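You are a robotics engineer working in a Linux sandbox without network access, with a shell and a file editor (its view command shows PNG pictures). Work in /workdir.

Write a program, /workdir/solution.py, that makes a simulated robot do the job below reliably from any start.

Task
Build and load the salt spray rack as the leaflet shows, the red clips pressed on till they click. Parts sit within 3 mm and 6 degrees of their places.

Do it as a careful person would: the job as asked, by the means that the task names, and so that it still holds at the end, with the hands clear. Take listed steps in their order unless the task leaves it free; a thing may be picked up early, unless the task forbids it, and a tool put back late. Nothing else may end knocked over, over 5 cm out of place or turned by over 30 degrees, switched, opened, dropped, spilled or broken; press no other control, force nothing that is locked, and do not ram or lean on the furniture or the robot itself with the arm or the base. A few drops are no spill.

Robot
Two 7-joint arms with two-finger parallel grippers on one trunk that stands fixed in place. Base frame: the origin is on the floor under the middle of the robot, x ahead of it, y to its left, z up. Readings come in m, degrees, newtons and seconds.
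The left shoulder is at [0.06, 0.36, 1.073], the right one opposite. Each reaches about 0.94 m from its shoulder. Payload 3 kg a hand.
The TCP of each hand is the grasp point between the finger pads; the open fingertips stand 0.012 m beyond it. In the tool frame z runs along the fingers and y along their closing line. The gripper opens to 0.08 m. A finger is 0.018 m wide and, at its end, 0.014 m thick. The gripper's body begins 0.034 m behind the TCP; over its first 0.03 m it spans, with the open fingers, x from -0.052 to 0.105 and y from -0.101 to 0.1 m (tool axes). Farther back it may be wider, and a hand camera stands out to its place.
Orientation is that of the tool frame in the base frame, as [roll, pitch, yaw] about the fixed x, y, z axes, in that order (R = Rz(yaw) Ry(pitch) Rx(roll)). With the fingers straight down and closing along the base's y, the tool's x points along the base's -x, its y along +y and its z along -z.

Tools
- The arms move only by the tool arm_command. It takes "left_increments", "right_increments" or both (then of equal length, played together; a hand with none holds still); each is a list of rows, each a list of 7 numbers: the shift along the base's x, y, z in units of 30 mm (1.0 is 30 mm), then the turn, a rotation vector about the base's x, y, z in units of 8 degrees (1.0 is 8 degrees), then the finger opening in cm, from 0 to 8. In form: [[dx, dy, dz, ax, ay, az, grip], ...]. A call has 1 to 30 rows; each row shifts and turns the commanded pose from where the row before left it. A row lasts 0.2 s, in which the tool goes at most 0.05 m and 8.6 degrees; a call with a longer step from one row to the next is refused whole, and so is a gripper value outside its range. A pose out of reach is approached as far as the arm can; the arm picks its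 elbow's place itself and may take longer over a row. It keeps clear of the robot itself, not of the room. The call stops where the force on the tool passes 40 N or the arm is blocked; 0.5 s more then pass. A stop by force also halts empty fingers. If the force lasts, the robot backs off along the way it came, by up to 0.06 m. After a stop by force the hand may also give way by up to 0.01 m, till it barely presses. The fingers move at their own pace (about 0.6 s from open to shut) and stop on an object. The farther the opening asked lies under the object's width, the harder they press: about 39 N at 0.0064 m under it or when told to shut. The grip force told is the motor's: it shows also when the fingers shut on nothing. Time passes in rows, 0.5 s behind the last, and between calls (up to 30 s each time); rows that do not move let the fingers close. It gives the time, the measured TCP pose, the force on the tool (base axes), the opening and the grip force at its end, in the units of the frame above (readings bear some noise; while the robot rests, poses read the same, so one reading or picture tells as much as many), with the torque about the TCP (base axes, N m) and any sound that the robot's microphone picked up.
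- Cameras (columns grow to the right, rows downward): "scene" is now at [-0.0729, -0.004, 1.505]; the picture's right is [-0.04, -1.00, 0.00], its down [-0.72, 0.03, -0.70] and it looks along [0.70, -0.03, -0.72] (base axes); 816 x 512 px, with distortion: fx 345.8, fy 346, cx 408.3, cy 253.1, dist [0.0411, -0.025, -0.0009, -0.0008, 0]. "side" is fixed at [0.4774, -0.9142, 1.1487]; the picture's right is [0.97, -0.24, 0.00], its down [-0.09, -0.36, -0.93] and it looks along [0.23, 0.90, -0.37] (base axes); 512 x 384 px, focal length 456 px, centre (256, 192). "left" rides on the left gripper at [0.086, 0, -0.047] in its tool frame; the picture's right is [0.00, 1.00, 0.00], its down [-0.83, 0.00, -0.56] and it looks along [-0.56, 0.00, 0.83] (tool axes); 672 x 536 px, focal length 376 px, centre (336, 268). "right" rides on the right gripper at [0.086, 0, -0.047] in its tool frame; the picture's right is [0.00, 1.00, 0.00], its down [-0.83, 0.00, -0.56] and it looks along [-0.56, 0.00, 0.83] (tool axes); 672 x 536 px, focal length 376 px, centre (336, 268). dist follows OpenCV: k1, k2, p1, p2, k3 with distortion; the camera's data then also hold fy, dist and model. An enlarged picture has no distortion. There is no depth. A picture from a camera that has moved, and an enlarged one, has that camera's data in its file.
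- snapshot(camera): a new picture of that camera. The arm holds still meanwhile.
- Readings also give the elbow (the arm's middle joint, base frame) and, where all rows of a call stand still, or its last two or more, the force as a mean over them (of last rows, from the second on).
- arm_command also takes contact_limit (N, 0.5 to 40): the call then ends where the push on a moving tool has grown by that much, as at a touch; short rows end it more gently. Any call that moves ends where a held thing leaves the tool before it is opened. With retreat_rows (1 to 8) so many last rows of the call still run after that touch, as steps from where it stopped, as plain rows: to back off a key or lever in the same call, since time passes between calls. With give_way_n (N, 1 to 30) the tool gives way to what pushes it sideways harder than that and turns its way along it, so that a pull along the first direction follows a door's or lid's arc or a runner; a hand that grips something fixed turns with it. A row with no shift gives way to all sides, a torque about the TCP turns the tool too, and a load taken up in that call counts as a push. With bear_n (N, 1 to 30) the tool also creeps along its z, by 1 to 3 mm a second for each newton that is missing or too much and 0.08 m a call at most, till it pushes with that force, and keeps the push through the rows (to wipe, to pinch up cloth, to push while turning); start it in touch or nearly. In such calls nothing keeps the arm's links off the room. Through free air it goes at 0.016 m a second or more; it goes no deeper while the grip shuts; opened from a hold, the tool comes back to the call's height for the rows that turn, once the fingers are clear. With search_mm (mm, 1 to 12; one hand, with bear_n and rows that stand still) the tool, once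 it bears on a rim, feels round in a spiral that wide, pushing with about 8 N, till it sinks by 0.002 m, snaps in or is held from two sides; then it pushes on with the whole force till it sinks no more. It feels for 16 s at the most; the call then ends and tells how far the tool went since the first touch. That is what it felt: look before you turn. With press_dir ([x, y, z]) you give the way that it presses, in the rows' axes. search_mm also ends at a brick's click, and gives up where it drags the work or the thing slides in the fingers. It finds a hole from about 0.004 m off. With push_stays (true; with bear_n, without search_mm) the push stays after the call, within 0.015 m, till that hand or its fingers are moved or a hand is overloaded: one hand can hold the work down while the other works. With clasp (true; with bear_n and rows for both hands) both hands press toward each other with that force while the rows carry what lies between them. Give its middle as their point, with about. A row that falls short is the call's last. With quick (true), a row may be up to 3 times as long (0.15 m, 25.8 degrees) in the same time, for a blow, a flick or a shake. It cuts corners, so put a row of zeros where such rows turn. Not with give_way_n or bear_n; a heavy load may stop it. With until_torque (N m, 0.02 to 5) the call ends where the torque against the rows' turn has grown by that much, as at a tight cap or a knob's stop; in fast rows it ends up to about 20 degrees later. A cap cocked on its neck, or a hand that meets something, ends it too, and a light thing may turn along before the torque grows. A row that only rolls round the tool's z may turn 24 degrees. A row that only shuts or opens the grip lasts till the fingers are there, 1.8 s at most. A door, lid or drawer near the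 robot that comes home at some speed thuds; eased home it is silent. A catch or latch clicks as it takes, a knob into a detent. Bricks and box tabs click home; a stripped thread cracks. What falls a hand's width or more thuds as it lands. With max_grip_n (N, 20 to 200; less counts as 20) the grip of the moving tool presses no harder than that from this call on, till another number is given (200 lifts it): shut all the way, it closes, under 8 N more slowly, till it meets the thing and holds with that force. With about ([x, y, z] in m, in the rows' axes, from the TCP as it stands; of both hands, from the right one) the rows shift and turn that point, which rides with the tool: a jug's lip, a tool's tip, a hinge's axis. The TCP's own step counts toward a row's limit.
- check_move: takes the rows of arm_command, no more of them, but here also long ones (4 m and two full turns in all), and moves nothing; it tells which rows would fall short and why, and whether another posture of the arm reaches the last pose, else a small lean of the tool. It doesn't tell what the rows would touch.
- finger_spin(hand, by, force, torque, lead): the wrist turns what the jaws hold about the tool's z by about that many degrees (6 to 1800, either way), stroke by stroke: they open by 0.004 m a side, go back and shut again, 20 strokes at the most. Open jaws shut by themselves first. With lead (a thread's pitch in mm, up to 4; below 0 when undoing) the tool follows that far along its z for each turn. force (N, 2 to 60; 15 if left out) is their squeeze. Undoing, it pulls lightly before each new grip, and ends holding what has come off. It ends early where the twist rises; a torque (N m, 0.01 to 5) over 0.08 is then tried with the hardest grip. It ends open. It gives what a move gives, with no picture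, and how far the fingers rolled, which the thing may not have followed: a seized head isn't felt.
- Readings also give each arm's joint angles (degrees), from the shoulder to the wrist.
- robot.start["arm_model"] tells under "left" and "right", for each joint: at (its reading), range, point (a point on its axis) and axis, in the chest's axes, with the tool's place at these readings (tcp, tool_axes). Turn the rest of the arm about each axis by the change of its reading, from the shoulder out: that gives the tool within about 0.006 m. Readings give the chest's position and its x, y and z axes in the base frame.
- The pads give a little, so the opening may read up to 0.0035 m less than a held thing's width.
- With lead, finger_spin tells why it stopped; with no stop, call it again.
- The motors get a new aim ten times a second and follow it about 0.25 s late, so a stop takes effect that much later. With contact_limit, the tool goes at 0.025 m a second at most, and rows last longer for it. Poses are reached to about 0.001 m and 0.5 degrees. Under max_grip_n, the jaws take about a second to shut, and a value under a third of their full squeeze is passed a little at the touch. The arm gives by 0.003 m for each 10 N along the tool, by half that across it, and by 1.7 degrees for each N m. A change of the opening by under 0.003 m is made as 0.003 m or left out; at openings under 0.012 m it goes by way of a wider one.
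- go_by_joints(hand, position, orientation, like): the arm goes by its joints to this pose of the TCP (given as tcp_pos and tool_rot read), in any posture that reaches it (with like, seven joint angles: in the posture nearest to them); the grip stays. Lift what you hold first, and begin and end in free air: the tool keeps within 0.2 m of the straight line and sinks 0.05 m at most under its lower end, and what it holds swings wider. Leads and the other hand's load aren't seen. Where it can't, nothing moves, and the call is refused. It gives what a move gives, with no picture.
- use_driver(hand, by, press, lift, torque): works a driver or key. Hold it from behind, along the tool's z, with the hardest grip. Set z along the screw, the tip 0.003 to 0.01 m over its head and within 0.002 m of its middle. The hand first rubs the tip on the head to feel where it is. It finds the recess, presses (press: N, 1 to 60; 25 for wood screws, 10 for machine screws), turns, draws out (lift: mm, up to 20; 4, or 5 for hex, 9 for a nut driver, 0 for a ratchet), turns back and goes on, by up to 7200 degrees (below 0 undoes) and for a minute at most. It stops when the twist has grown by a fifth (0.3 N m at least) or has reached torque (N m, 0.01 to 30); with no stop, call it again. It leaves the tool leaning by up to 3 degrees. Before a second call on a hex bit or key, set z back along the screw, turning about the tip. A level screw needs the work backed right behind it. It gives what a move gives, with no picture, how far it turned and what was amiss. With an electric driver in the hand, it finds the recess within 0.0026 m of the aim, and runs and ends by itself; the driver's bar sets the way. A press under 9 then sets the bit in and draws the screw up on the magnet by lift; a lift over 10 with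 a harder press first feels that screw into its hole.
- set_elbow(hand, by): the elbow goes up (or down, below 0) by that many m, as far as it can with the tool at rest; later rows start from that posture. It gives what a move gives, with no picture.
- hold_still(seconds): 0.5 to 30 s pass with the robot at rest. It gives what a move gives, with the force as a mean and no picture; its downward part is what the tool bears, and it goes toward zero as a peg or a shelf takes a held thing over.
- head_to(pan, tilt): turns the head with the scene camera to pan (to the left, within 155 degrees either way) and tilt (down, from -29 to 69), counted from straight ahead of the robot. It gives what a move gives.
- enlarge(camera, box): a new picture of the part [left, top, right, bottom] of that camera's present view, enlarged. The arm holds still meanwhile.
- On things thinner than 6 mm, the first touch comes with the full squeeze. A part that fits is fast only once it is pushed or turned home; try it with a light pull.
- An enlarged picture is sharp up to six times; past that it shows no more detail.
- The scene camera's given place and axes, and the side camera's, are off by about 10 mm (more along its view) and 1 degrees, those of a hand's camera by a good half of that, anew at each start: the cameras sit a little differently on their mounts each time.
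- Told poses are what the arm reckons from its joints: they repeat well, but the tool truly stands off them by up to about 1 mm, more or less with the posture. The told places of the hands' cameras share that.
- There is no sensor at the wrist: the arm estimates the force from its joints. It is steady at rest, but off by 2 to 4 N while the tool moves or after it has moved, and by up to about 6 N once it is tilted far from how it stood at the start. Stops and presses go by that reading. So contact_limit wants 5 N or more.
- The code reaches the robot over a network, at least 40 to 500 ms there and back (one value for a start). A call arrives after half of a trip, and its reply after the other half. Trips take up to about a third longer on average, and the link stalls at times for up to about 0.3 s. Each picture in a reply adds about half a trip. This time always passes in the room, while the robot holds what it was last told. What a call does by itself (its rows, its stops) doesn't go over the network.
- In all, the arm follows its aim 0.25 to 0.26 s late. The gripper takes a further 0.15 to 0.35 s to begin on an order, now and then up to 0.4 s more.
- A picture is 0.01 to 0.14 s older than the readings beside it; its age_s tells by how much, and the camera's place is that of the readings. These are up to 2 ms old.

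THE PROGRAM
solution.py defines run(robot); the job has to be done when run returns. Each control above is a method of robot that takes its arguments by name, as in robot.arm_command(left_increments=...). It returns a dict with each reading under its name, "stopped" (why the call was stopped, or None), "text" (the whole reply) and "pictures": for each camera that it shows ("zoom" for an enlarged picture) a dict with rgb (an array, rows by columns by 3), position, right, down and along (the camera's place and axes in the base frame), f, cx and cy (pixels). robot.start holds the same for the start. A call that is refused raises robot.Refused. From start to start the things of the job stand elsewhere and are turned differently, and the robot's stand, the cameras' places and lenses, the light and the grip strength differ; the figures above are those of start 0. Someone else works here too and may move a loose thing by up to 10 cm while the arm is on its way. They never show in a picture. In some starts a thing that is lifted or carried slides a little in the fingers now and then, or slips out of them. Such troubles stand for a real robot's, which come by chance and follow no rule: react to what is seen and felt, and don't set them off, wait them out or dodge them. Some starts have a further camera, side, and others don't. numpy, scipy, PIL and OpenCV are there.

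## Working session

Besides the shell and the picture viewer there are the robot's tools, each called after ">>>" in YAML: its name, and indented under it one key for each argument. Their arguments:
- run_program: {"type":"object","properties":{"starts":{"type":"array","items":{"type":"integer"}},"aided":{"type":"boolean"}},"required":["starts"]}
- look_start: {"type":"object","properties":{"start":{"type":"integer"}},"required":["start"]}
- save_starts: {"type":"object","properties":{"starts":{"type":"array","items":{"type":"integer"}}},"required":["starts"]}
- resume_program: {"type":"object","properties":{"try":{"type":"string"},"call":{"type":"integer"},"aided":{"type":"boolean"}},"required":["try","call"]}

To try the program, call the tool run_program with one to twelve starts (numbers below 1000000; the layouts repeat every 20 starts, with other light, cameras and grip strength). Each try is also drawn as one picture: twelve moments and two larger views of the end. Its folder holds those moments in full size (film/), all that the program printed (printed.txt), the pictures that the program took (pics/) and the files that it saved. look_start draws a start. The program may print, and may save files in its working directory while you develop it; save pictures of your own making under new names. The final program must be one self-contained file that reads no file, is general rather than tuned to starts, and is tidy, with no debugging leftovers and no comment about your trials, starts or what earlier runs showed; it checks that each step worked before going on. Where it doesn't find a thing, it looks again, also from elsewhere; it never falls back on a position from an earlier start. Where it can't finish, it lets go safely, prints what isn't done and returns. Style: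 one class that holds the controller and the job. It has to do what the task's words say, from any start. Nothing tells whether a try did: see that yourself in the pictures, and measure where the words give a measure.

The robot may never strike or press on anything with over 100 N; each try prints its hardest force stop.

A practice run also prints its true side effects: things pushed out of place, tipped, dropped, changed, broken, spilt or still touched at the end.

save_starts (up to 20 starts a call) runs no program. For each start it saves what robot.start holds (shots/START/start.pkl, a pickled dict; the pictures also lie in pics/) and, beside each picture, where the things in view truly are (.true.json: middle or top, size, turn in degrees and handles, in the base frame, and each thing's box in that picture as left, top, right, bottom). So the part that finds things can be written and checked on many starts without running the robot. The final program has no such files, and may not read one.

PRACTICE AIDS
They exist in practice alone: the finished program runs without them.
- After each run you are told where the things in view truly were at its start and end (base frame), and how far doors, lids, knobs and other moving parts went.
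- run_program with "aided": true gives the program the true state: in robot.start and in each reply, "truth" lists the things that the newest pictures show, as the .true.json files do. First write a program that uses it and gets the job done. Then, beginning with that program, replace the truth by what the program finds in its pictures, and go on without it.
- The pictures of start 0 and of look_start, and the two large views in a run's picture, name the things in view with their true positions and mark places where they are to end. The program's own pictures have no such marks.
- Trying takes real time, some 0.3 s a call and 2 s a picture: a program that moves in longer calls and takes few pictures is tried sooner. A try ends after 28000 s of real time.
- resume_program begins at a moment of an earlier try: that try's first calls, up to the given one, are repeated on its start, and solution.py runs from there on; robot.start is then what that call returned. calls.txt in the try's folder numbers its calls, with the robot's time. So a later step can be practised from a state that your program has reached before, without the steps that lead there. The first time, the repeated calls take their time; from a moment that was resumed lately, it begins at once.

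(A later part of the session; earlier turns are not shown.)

```bash
cd /workdir && ls && wc -l src/*.py dev/*.py && cat src/a_geom.py src/b_shapes.py
```

```text
dev
pics
runs
shots
solution.py
src
start0
tmp
  171 src/a_geom.py
   90 src/b_shapes.py
  152 src/c_vision.py
   64 src/d_arm.py
   64 src/e_relief.py
  107 src/f_search.py
   88 src/g_kinds.py
  138 src/h_plan.py
  260 src/k_robot.py
   20 dev/ba.py
    4 dev/build.py
   14 dev/ld.py
   39 dev/lib0.py
    9 dev/m1.py
   21 dev/m2.py
   19 dev/m3.py
   25 dev/m4.py
   10 dev/m5.py
   12 dev/mont.py
   93 dev/stage1.py
   16 dev/t1.py
   16 dev/t2.py
   16 dev/t3.py
   28 dev/t4.py
   42 dev/t5.py
    6 dev/t6.py
   11 dev/t7.py
   21 dev/t8.py
   16 dev/tail_survey.py
   57 dev/util.py
 1629 total
"""Builds and loads the salt spray rack as its leaflet shows.

Every part is known by its shape. The hand cameras find each part and measure its pose by fitting
the shape's edges to the pictures. A planner picks the hand and the grip that can take the part
from where it lies to its place; where no single grip can, it puts the part down in between.
"""
from itertools import product
from types import SimpleNamespace as Record

import cv2
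import numpy as np
from scipy import ndimage
from scipy.spatial import ConvexHull
from scipy.spatial.transform import Rotation

MM = 0.001
DEG = np.pi / 180
X, Y, Z = np.eye(3)
HANDS = ("left", "right")


# ---------------------------------------------------------------------------------------------
# Poses: 4 x 4 matrices, single or stacked
# ---------------------------------------------------------------------------------------------

def pose(at=(0, 0, 0), axes=np.eye(3)):
    at, axes = np.asarray(at, float), np.asarray(axes, float)
    out = np.zeros(np.broadcast_shapes(at.shape[:-1], axes.shape[:-2]) + (4, 4))
    out[..., :3, :3], out[..., :3, 3], out[..., 3, 3] = axes, at, 1
    return out


def turn(axis, degrees):
    """The pose turned about an axis through the origin."""
    return pose(axes=Rotation.from_rotvec(np.multiply.outer(degrees, axis) * DEG).as_matrix())


def inverse(a):
    back = np.swapaxes(a[..., :3, :3], -1, -2)
    return pose(-(back @ a[..., :3, 3:])[..., 0], back)


def carry(a, points):
    """Points of a pose's own frame, in the outer frame."""
    points = np.asarray(points, float)
    shift = a[..., :3, 3] if points.ndim == 1 else a[..., None, :3, 3]
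    return points @ np.swapaxes(a[..., :3, :3], -1, -2) + shift


def nudged(a, step):
    """A pose shifted by step[:3] and turned about its origin by step[3:], in the outer axes."""
    return pose(a[:3, 3] + step[:3], Rotation.from_rotvec(step[3:]).as_matrix() @ a[:3, :3])


def between(a, b):
    """The step that nudges pose a into pose b."""
    spin = Rotation.from_matrix(b[..., :3, :3] @ np.swapaxes(a[..., :3, :3], -1, -2)).as_rotvec()
    return np.concatenate([b[..., :3, 3] - a[..., :3, 3], spin], -1)


def norm(v):
    return np.linalg.norm(v, axis=-1)


def unit(v):
    return v / np.maximum(norm(v), 1e-12)[..., None]


# ---------------------------------------------------------------------------------------------
# Shapes: unions of convex pieces, given in mm
# ---------------------------------------------------------------------------------------------

def box(x, y, z):
    """Corners of a box; each side is a (low, high) pair, or one size about zero."""
    sides = [(-s / 2, s / 2) if np.isscalar(s) else s for s in (x, y, z)]
    return np.array(list(product(*sides)), float)


def lathe(profile, sides=32, at=(0, 0)):
    """Corners of a body turned about z from (radius, z) pairs."""
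    a = (np.arange(sides) + 0.0) * 2 * np.pi / sides
    return np.array([(at[0] + r * c, at[1] + r * s, z) for r, z in profile
                     for c, s in zip(np.cos(a), np.sin(a))])


def outline(corners, facing):
    """A closed line drawn on a face: the rim of a hole or of a label."""
    corners = np.asarray(corners, float) * MM
    return [(a, b, facing, facing) for a, b in zip(corners, np.roll(corners, -1, 0))]


def convex_piece(corners):
    points = np.asarray(corners, float) * MM
    hull = ConvexHull(points)
    edges = []
    for i, face in enumerate(hull.simplices):
        for k, j in enumerate(hull.neighbors[i]):
            n1, n2 = hull.equations[i, :3], hull.equations[j, :3]
            if i < j and n1 @ n2 < 0.9999:
                edges.append((*points[np.delete(face, k)], n1, n2))
    planes = np.unique(hull.equations.round(7), axis=0)
    return Record(normals=planes[:, :3], offsets=planes[:, 3], edges=edges, faces=points[hull.simplices],
                  low=points.min(0), high=points.max(0))


def depth_outside(pieces, points, reach):
    """How far points lie outside some convex pieces (below zero: inside), up to reach."""
    out = np.full(len(points), reach)
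    for piece in pieces:
        near = np.flatnonzero(((points > piece.low - reach) & (points < piece.high + reach)).all(1))
        out[near] = np.minimum(out[near], (points[near] @ piece.normals.T + piece.offsets).max(1))
    return out


def shape(solids, lines=(), step=2):
    """A shape with its convex pieces, points along its edges and points on its skin."""
    pieces = [convex_piece(s) for s in solids]
    rows = []
    for a, b, n1, n2 in [e for p in pieces for e in p.edges] + list(lines):
        count = max(1, round(norm(b - a) / (step * MM)))
        rows += [(a + (b - a) * (i + 0.5) / count, unit(b - a), n1, n2) for i in range(count)]
    at, along, n1, n2 = np.array(rows).transpose(1, 0, 2)
    bend = (n1 * n2).sum(1)
    across = unit(n1 - bend[:, None] * n2), unit(n2 - bend[:, None] * n1)
    probes = n1 - across[1], n2 - across[0], n1 + across[1], n2 + across[0]
    bare = np.all([depth_outside(pieces, at + 0.1 * MM * p, MM) > 0 for p in probes], 0)
    edges = Record(at=at[bare], along=along[bare], n1=n1[bare], n2=n2[bare],
                   sharp=((bend < 0.85) | (bend > 0.99995))[bare])

    faces = np.concatenate([p.faces for p in pieces])
    area = norm(np.cross(faces[:, 1] - faces[:, 0], faces[:, 2] - faces[:, 0])) / 2
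    random = np.random.default_rng(0)
    chosen = random.choice(len(faces), 600, p=area / area.sum())
    skin = np.einsum("nk,nkd->nd", random.dirichlet((1, 1, 1), len(chosen)), faces[chosen])
    skin = skin[depth_outside(pieces, skin, MM) > -0.01 * MM]
    corners = np.concatenate(solids) * MM
    return Record(pieces=pieces, edges=edges, skin=skin, corners=corners[ConvexHull(corners).vertices],
                  low=corners.min(0), high=corners.max(0))


def gaps(points, things, reach):
    """How far each point stays from the nearest of some things, up to reach."""
    flat = points.reshape(-1, 3)
    out = np.full(len(flat), reach)
    for thing in things:
        ends = carry(thing.pose, thing.shape.corners)
        near = np.flatnonzero(((flat > ends.min(0) - reach) & (flat < ends.max(0) + reach)).all(1))
        if len(near):
            local = carry(inverse(thing.pose), flat[near])
            out[near] = np.minimum(out[near], depth_outside(thing.shape.pieces, local, reach))
    return out.reshape(points.shape[:-1])


def hidden(points, eye, things, grow):
    """Which points have one of the things, grown a little, between them and the eye."""
    out = np.zeros(len(points), bool)
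    for thing in things:
        back = inverse(thing.pose)
        local, origin = carry(back, points), carry(back, eye)
        rays = unit(local - origin)
        for piece in thing.shape.pieces:
            middle = (piece.low + piece.high) / 2 - origin
            radius = norm(piece.high - piece.low) / 2 + 2 * abs(grow)
            near = np.flatnonzero(~out & (middle @ middle - (rays @ middle) ** 2 < radius ** 2))
            if len(near):
                a = local[near] @ piece.normals.T + piece.offsets - grow
                b = piece.normals @ origin + piece.offsets - grow
                t = a / np.where(a == b, 1e-12, a - b)
                enter, leave = np.where(a >= b, t, 0).max(1), np.where(a < b, t, 1).min(1)
                out[near] = enter < leave
    return out


# ---------------------------------------------------------------------------------------------
# The things of the job. Each part's origin is its lowest point on its axis when it is in place.
# ---------------------------------------------------------------------------------------------

def socket(length, width, depth, wall, lead, where):
    """The four walls of a slot that runs along x; their tops slope down to both sides."""
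    section = [(0, -4), (0, depth), (lead, depth + lead), (wall - lead, depth + lead), (wall, depth), (wall, -4)]
    walls = []
    for s in (-1, 1):
        walls.append([(e * (length / 2 + wall), s * (width / 2 + d), z) for d, z in section for e in (-1, 1)])
        walls.append([(s * (length / 2 + d), e * (width / 2 + lead), z) for d, z in section for e in (-1, 1)])
    return [carry(where, np.array(w) * MM) / MM for w in walls]


def flat_rectangle(x, y, z):
    return [(x[0], y[0], z), (x[1], y[0], z), (x[1], y[1], z), (x[0], y[1], z)]


def at_mm(x, y, z):
    return pose(np.array([x, y, z]) * MM)


PLATE = 14
CHEEK_SEATS = [at_mm(28, y, PLATE) for y in (85, -85)]
PANEL_SEAT = at_mm(-70, -55, PLATE) @ turn(Y, 20)
COLLECTOR_SEAT = at_mm(-60, 70, PLATE)
NOTCH, HOLE_PITCH = 26, 50

BASE = shape([box(180, 230, (0, PLATE)), lathe([(20.5, PLATE), (20.5, PLATE + 15)], at=(-60, 70))]
             + [w for seat in CHEEK_SEATS for w in socket(90.8, 8.8, 15, 7.2, 2, seat)]
             + socket(50.8, 2.6, 19, 4.6, 1.3, PANEL_SEAT @ turn(Z, 90)),
             outline(lathe([(16.5, PLATE + 15)], at=(-60, 70)), Z)
             + [line for y in (-50, 0, 50)
                for line in outline(flat_rectangle((-32, -20), (y - 20, y + 20), PLATE + 1), Z)], step=4)

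FRAME_BOARD = shape([box(260, 220, (0, 8))]
                    + [box((-117, -13), (y - 11, y + 11), (8, 21)) for y in (20, 85)]
                    + [box((x - 5, x + 5), (-100, -30), (8, 22)) for x in (-100, -40)]
                    + [box((22, 126), (y - 5, y + 5), (8, 18)) for y in (-55, 55)], step=4)

HOLDERS = [(x, y) for x in (-95, -35) for y in (-70, 0, 70)] + [(90, 0)]
SPECIMEN_BOARD = shape([box(260, 220, (0, 8)), box((28, 42), (-100, -36), (8, 24))]
                       + [lathe([(14, 8), (14, 32)], 20, at) for at in HOLDERS],
                       [line for at in HOLDERS for line in outline(lathe([(6.2, 32)], 12, at), Z)], step=4)


def upright_slab(section, thickness):
    return np.array([(x, y, z) for x, z in section for y in (-thickness / 2, thickness / 2)])


CHEEK = shape([box(90, 8, (0, 63)),
               upright_slab([(-17.5, 0), (17.5, 0), (17.5, 73), (15.5, 75), (-15.5, 75), (-17.5, 73)], 8)]
              + [upright_slab([(34.5 * s, 0), (45 * s, 0), (45 * s, 75), (36.5 * s, 75), (34.5 * s, 73)], 8)
                 for s in (-1, 1)])

BAR = shape([box(26, 160, (0, 12)), box(16, 200, (0, 12)), box(26, (90, 100), (0, 12)), box(26, (-100, -90), (0, 12))],
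            [line for y in (-HOLE_PITCH, 0, HOLE_PITCH) for z, facing in ((12, Z), (0, -Z))
             for line in outline(lathe([(6.7, z)], 18, (0, y)), facing)])

CLIP = shape([box(85.6, 15.6, (9.2, 19.8)), box(22, (4.3, 7.8), (0, 10)), box(22, (-7.8, -4.3), (0, 10))], step=1.5)

BOLT = shape([lathe([(4.8, 0), (5.9, 1.5), (5.9, 46)], 24), lathe([(10.39, 45), (10.39, 51.6), (9.4, 52.5)], 6)],
             step=1.5)

PANEL = shape([box(2, 50, (0, 70))])

COLLECTOR = shape([lathe([(16, 0), (16, 60)])], outline(lathe([(13, 60)]), Z))

FUNNEL = shape([lathe([(5, 0), (5, 26)], 24), lathe([(5, 25), (28, 53), (28, 63)])], outline(lathe([(26.5, 63)]), Z))

LEAFLET = shape([carry(turn(Y, 30), box((0, 4), 420, (3, 302))), box((0, 195), 420, (0, 3))], step=10)
TUB = shape([box(300, y, (0, 76)) for y in ((104, 108), (-108, -104))]
            + [box(x, 216, (0, 76)) for x in ((146, 150), (-150, -146))]
            + [lathe([(90, 70), (40, 140)], 16)], step=10)
RAG = shape([lathe([(85, 0), (75, 35), (40, 65)], 16)], step=10)

# The gripper in its tool frame. A finger is given for a shut gripper, on the side of +y.
FINGER = shape([box(18, (0, 14.5), (-6, 12)),
                np.r_[box(18, (8, 16), (-6, -6)), box(21, (11, 27), (-36, -21))]], step=4)
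PALM = shape([box(43, 205, (-105, -34)), box((-52, -20), 36, (-84, -42)), box((72, 112), 32, (-86, -45)),
              np.r_[box((20, 20), 12, (-98, -84)), box((80, 80), 12, (-78, -64))],
              lathe([(46, -295), (46, -100)], 12), box(110, 175, (-148, -105))], step=10)
CAMERA = pose((0.086, 0, -0.047), Rotation.from_matrix([[0, -0.827, -0.562], [1, 0, 0], [0, -0.562, 0.827]]).as_matrix())
DOWN = turn(Y, 180)


def finger_poses(opening):
    return [turn(Z, a) @ pose(Y * opening / 2) for a in (0, 180)]
```

```bash
cd /workdir && cat src/c_vision.py src/d_arm.py src/e_relief.py
```

```text
# ---------------------------------------------------------------------------------------------
# Pictures: fitting the edges of a shape
# ---------------------------------------------------------------------------------------------

def make_view(picture, fingers=(), mount=np.eye(4), grey=np.full(3, 150.0)):
    """A picture with its camera's pose and the strength of its edges in every direction."""
    axes = np.array([picture["right"], picture["down"], picture["along"]]).T
    told = pose(picture["position"], Rotation.from_matrix(axes).as_matrix())
    rgb = cv2.GaussianBlur(picture["rgb"].astype(np.float32), (0, 0), 1.0)
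    light = np.log(rgb + 40)
    gx, gy = (cv2.Sobel(light, cv2.CV_32F, *d, scale=1 / 8) for d in ((1, 0), (0, 1)))
    slant = np.dstack([(gx * gx - gy * gy).sum(2), 2 * (gx * gy).sum(2)])
    noise = np.sqrt(np.percentile(norm(slant[::3, ::3]), 40))
    return Record(rgb=rgb, grey=grey, tints={}, slant=slant, grain=None, faint=max(0.008, 3 * noise),
                  told=told, camera=told @ mount,
                  f=picture["f"], centre=np.array([picture["cx"], picture["cy"]]) - 0.5,
                  size=np.array(rgb.shape[1::-1]), fingers=list(fingers))


def project(view, points):
    """Pixels and depths of points."""
    local = (points - view.camera[:3, 3]) @ view.camera[:3, :3]
    depth = np.maximum(local[..., 2], 0.01)
    return local[..., :2] / depth[..., None] * view.f + view.centre, depth


def in_frame(view, pixels, border=3):
    return ((pixels > border) & (pixels < view.size - 1 - border)).all(-1)


def sample(image, pixels):
    """Values of an image at a two-dimensional array of pixels; zero outside."""
    return cv2.remap(image, pixels.astype(np.float32), None, cv2.INTER_LINEAR)


def seen_edges(view, form, where, others=()):
    """The points on the edges of a shape that a view shows, with their normals in the picture."""
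    edges, eye = form.edges, view.camera[:3, 3]
    sight = unit(carry(inverse(where), eye) - edges.at)
    c1, c2 = (sight * edges.n1).sum(1), (sight * edges.n2).sum(1)
    rim = c1 * c2 < 0
    keep = np.flatnonzero((rim | edges.sharp & (np.maximum(c1, c2) > 0.15))
                          & (np.abs((sight * edges.along).sum(1)) < 0.95))
    points = carry(where, edges.at[keep])
    show = in_frame(view, project(view, points)[0])
    show &= ~hidden(points, eye, [Record(shape=form, pose=where)], -0.03 * MM)
    show &= ~hidden(points, eye, others, 0.3 * MM) & ~hidden(points, eye, view.fingers, 1.2 * MM)
    keep, points = keep[show], points[show]
    pixels, depth = project(view, points)
    along = unit(project(view, points + 0.1 * MM * edges.along[keep] @ where[:3, :3].T)[0] - pixels)
    return Record(at=edges.at[keep], pixels=pixels, normal=along[:, ::-1] * (1, -1),
                  scale=view.f / depth, rim=rim[keep])


def find_edges(view, seen, reach):
    """For each point, the strongest edges across it within reach: offsets in pixels, and trust."""
    span = int(np.clip(reach * seen.scale.mean(), 4, 90))
    steps = np.arange(-span, span + 1)
    nx, ny = seen.normal.T[:, :, None]
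    line = seen.pixels[:, None] + steps[:, None] * seen.normal[:, None]
    side = (seen.normal[:, ::-1] * (1, -1))[:, None]
    slant = np.mean([sample(view.slant, line + k * side) for k in (-2, 0, 2)], 0)
    power = np.sqrt(np.maximum(slant[..., 0] * (nx * nx - ny * ny) + slant[..., 1] * 2 * nx * ny, 0))
    before, here, after = power[:, :-2], power[:, 1:-1], power[:, 2:]
    peaks = np.where((here >= before) & (here > after) & (here > view.faint), here, 0)
    best = np.argsort(-peaks, 1)[:, :5]
    before, here, after, peaks = (np.take_along_axis(a, best, 1) for a in (before, here, after, peaks))
    offsets = steps[1:-1][best] + (after - before) / np.maximum(4 * here - 2 * before - 2 * after, 1e-9)
    return np.where(peaks > 0, offsets, 1e3), peaks / (peaks + 4 * view.faint)


def edge_terms(view, seen, found, where, blur):
    """Residuals of a shape's edge points, their weights, and how they follow a shift of the points."""
    offsets, trust = found
    points = carry(where, seen.at)
    pixels, depth = project(view, points)
    misses = offsets - ((pixels - seen.pixels) * seen.normal).sum(1)[:, None]
    sigma = np.maximum(blur * seen.scale, 0.8)
    votes = trust * np.exp(-0.5 * (misses / sigma[:, None]) ** 2)
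    best = votes.argmax(1)[:, None]
    miss, vote = (np.take_along_axis(a, best, 1)[:, 0] for a in (misses, votes))
    pull = np.c_[seen.normal * view.f, -((pixels - view.centre) * seen.normal).sum(1)] / depth[:, None]
    return points, miss, vote / (votes.sum(1) + 0.15) / sigma ** 2, pull @ view.camera[:3, :3].T


def fit(views, form, start, reach, others=(), slack=None):
    """The pose near start at which a shape's edges best meet those of the views.

    slack holds the expected errors of start, as a shift and a turn in start's own axes. Returns
    the pose and the share of the visible edges that the pictures confirm."""
    slack = np.repeat([2 * reach, 0.3], 3) if slack is None else np.asarray(slack)
    hold = np.kron(np.eye(2), start[:3, :3].T) / slack[:, None]
    where = start
    while True:
        looks = [(v, seen_edges(v, form, where, others)) for v in views]
        looks = [(v, s, find_edges(v, s, reach)) for v, s in looks if len(s.at) > 5]
        if not looks:
            return start, 0.0
        for blur in reach * np.array([0.6, 0.5, 0.4, 0.3, 0.25]):
            matrix, vector = hold.T @ hold, hold.T @ hold @ between(where, start)
            for view, seen, found in looks:
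                points, miss, weight, pull = edge_terms(view, seen, found, where, blur)
                slope = np.c_[pull, np.cross(points - where[:3, 3], pull)]
                weight = weight * min(1, 40 / len(weight))
                matrix += slope.T @ (slope * weight[:, None])
                vector += slope.T @ (miss * weight)
            where = nudged(where, np.linalg.solve(matrix, vector))
        if reach < 1.5 * MM:
            return where, support(views, form, where, others)
        reach *= 0.55


def support(views, form, where, others=()):
    """The share of a shape's visible edges that have an edge of the picture right beside them."""
    hits, count = 0, 0
    for view in views:
        seen = seen_edges(view, form, where, others)
        if len(seen.at) > 5:
            offsets, _ = find_edges(view, seen, 1.5 * MM)
            weight = np.where(seen.rim, 1, 0.4)
            hits += weight @ (np.abs(offsets).min(1) < np.maximum(0.7 * MM * seen.scale, 1.2))
            count += weight.sum()
    return hits / (count + 10)


def fit_mount(views, form, start, mount):
    """How a hand's camera truly sits (against its told pose), from views of one level shape."""
    hold = np.diag(1 / np.r_[0.05, 0.05, 0.01, 1e-4, 1e-4, 0.3, [6 * MM] * 3, [0.7 * DEG] * 3] ** 2)
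    where = start
    for reach in MM * np.array([12, 8, 5, 3, 2, 1.3, 1]):
        for view in views:
            view.camera = view.told @ mount
        looks = [(v, seen_edges(v, form, where)) for v in views]
        looks = [(v, s, find_edges(v, s, reach)) for v, s in looks if len(s.at) > 5]
        for blur in reach * np.array([0.6, 0.5, 0.4, 0.3, 0.25]):
            matrix, vector = hold.copy(), hold @ np.r_[between(where, start), between(mount, np.eye(4))]
            for view, seen, found in looks:
                view.camera = view.told @ mount
                points, miss, weight, pull = edge_terms(view, seen, found, where, blur)
                axes = view.told[:3, :3]
                slope = np.c_[pull, np.cross(points - where[:3, 3], pull),
                              -pull @ axes, -np.cross(points - view.camera[:3, 3], pull) @ axes]
                weight = weight * min(1, 40 / len(weight))
                matrix += slope.T @ (slope * weight[:, None])
                vector += slope.T @ (miss * weight)
            step = np.linalg.solve(matrix, vector)
            where, mount = nudged(where, step[:6]), nudged(mount, step[6:])
    for view in views:
        view.camera = view.told @ mount
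    return mount, where


# ---------------------------------------------------------------------------------------------
# The arms' joints
# ---------------------------------------------------------------------------------------------

def make_arm(model, chest):
    axes = unit(np.array(model["axis"]) @ chest[:3, :3].T)
    tool = chest @ pose(model["tcp"], Rotation.from_matrix(np.array(model["tool_axes"]).T).as_matrix())
    low, high = np.array(model["range"]).T * DEG
    return Record(axes=axes, points=carry(chest, model["point"]), tool=tool, low=low, high=high,
                  at=np.array(model["at"]) * DEG, twist_sign=-np.sign(axes[6] @ tool[:3, 2]))


def forward(arm, joints):
    """Tool poses, and the points and axes of the joints, for a stack of joint angles."""
    spin, shift = np.tile(np.eye(3), (len(joints), 1, 1)), np.zeros((len(joints), 3))
    points, axes = [], []
    for axis, point, angle in zip(arm.axes, arm.points, (joints - arm.at).T[:, :, None, None]):
        points.append(spin @ point + shift)
        axes.append(spin @ axis)
        k = np.cross(np.eye(3), axis)
        spin = spin @ (np.eye(3) + np.sin(angle) * k + (1 - np.cos(angle)) * (k @ k))
        shift = points[-1] - spin @ point
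    return pose(shift, spin) @ arm.tool, np.stack(points, 1), np.stack(axes, 1)


def solve_arm(arm, tools):
    """Joint angles with the elbow up for a stack of tool poses, and how strained each posture is
    (infinite where the pose is out of reach)."""
    easy = np.array([0, 25, 0, 100, 0, 55, 0]) * DEG
    care = np.array([0, 0, 0.5, 0, 0.15, 0, 0])
    middle = (arm.low[6] + arm.high[6]) / 2
    joints = np.tile(easy, (len(tools), 1))
    joints[:, 6] = arm.twist_sign * lean_and_twist(tools)[1]
    low = np.r_[arm.low[:3], 27 * DEG, arm.low[4:6], -99]
    high = np.r_[arm.high[:6], 99]
    for i in range(16):
        now, points, axes = forward(arm, joints)
        error = between(now, tools) * [1, 1, 1, 0.3, 0.3, 0.3]
        slope = np.concatenate([np.cross(axes, now[:, None, :3, 3] - points), 0.3 * axes], 2)
        drift = care * (easy - joints) * (i < 11)
        square = np.swapaxes(slope, 1, 2) @ slope + np.eye(6) * (0.002 if i < 5 else 0.0001)
        rest = error - np.einsum("nj,njk->nk", drift, slope)
        step = drift + (slope @ np.linalg.solve(square, rest[..., None]))[..., 0]
        joints = np.clip(joints + step / np.maximum(1, np.abs(step).max(1) / 0.5)[:, None], low, high)
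    joints[:, 6] = (joints[:, 6] - middle + np.pi) % (2 * np.pi) + middle - np.pi
    room = np.minimum(joints - arm.low, arm.high - joints) / DEG
    elbow, wrist = joints[:, 3] / DEG, joints[:, 5] / DEG
    strain = (np.maximum(0, 30 - room.min(1)) / 15) ** 2 + (np.maximum(0, 60 - elbow) / 15) ** 2 \
        + (np.maximum(0, wrist - 110) / 20) ** 2 + (joints[:, 2] / DEG / 40) ** 2 + (joints[:, 4] / DEG / 70) ** 2
    return joints, np.where((norm(error) < MM) & (room.min(1) > 6) & (elbow > 33) & (wrist < 150), strain, np.inf)


def lean_and_twist(tools):
    """A tool's orientation as a turn about the vertical, followed by a lean from straight down."""
    fingers = tools[..., :3, 2]
    lean = unit(np.cross(-Z, fingers)) * np.arccos(np.clip(-fingers[..., 2:], -1, 1))
    level = Rotation.from_rotvec(-lean).as_matrix() @ tools[..., :3, :3]
    return lean, np.arctan2(-level[..., 1, 0], -level[..., 0, 0])


def tool_pose(at, lean, twist):
    return pose(at, Rotation.from_rotvec(lean).as_matrix()) @ turn(Z, twist / DEG) @ DOWN


# ---------------------------------------------------------------------------------------------
# Room to move: the bench as a map of heights, in cells of 1 mm
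# ---------------------------------------------------------------------------------------------

MAP_CORNER, MAP_SIZE = np.array([0.3, -0.8]), np.array([1000, 1600])


def height_map(things, bench):
    heights = np.full(MAP_SIZE, bench, np.float32)
    for thing in things:
        for piece in thing.shape.pieces:
            ends = (carry(thing.pose, piece.faces.reshape(-1, 3))[:, :2] - MAP_CORNER) / MM
            low, high = np.clip([ends.min(0), ends.max(0) + 2], 0, MAP_SIZE).astype(int)
            x, y = np.ix_(*(MAP_CORNER[k] + np.arange(low[k], high[k]) * MM for k in (0, 1)))
            normals = piece.normals @ thing.pose[:3, :3].T
            top, bottom = np.inf, -np.inf
            for (a, b, c), offset in zip(normals, piece.offsets - normals @ thing.pose[:3, 3]):
                z = -(a * x + b * y + offset) / (c if abs(c) > 1e-6 else 1e-6)
                top, bottom = (np.minimum(top, z), bottom) if c >= -1e-6 else (top, np.maximum(bottom, z))
            patch = heights[low[0]:high[0], low[1]:high[1]]
            np.maximum(patch, np.where(top >= bottom, top, bench), out=patch, casting="unsafe")
    return heights


def widened(heights, mm):
    """The map with everything on it grown sideways."""
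    corner = round(mm * 0.29)
    square, diamond = 2 * (mm - 2 * corner) + 1, cv2.getStructuringElement(cv2.MORPH_CROSS, (3, 3))
    heights = cv2.dilate(heights, np.ones((square, square), np.uint8))
    return cv2.dilate(heights, diamond, iterations=2 * corner) if corner else heights


def ground(heights, points):
    cells = np.clip(np.rint((points[..., :2] - MAP_CORNER) / MM).astype(int), 0, MAP_SIZE - 1)
    return heights[cells[..., 0], cells[..., 1]]


def headroom(heights, points):
    """How far each set of points could sink before it meets something."""
    return (points[..., 2] - ground(heights, points)).min(-1)


def sparse(points, spacing):
    """One of the points from each cube of a grid."""
    return points[np.unique(np.rint(points / spacing), axis=0, return_index=True)[1]]


FINGER_POINTS = np.r_[box(18, (0, 14.5), (12, -6)) * MM, sparse(FINGER.edges.at, 6 * MM)]
PALM_POINTS = np.r_[PALM.corners, sparse(np.r_[PALM.edges.at, PALM.skin], 22 * MM)]
JOINT_POINTS = lathe([(60, 0), (48, -36), (25, -55)], 10) * MM


def finger_points(openings):
    points = FINGER_POINTS + np.multiply.outer(openings, Y / 2)[..., None, :]
    return np.concatenate([points, points * (1, -1, 1)], -2)


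def wrist_points(arm, joints):
    """Points on the underside of the wrist and of the forearm next to it."""
    points = forward(arm, joints)[1]
    middles = np.stack([points[:, 5], 0.75 * points[:, 5] + 0.25 * points[:, 3]], 1)
    return (middles[:, :, None] + JOINT_POINTS).reshape(len(joints), 2 * len(JOINT_POINTS), 3)
```

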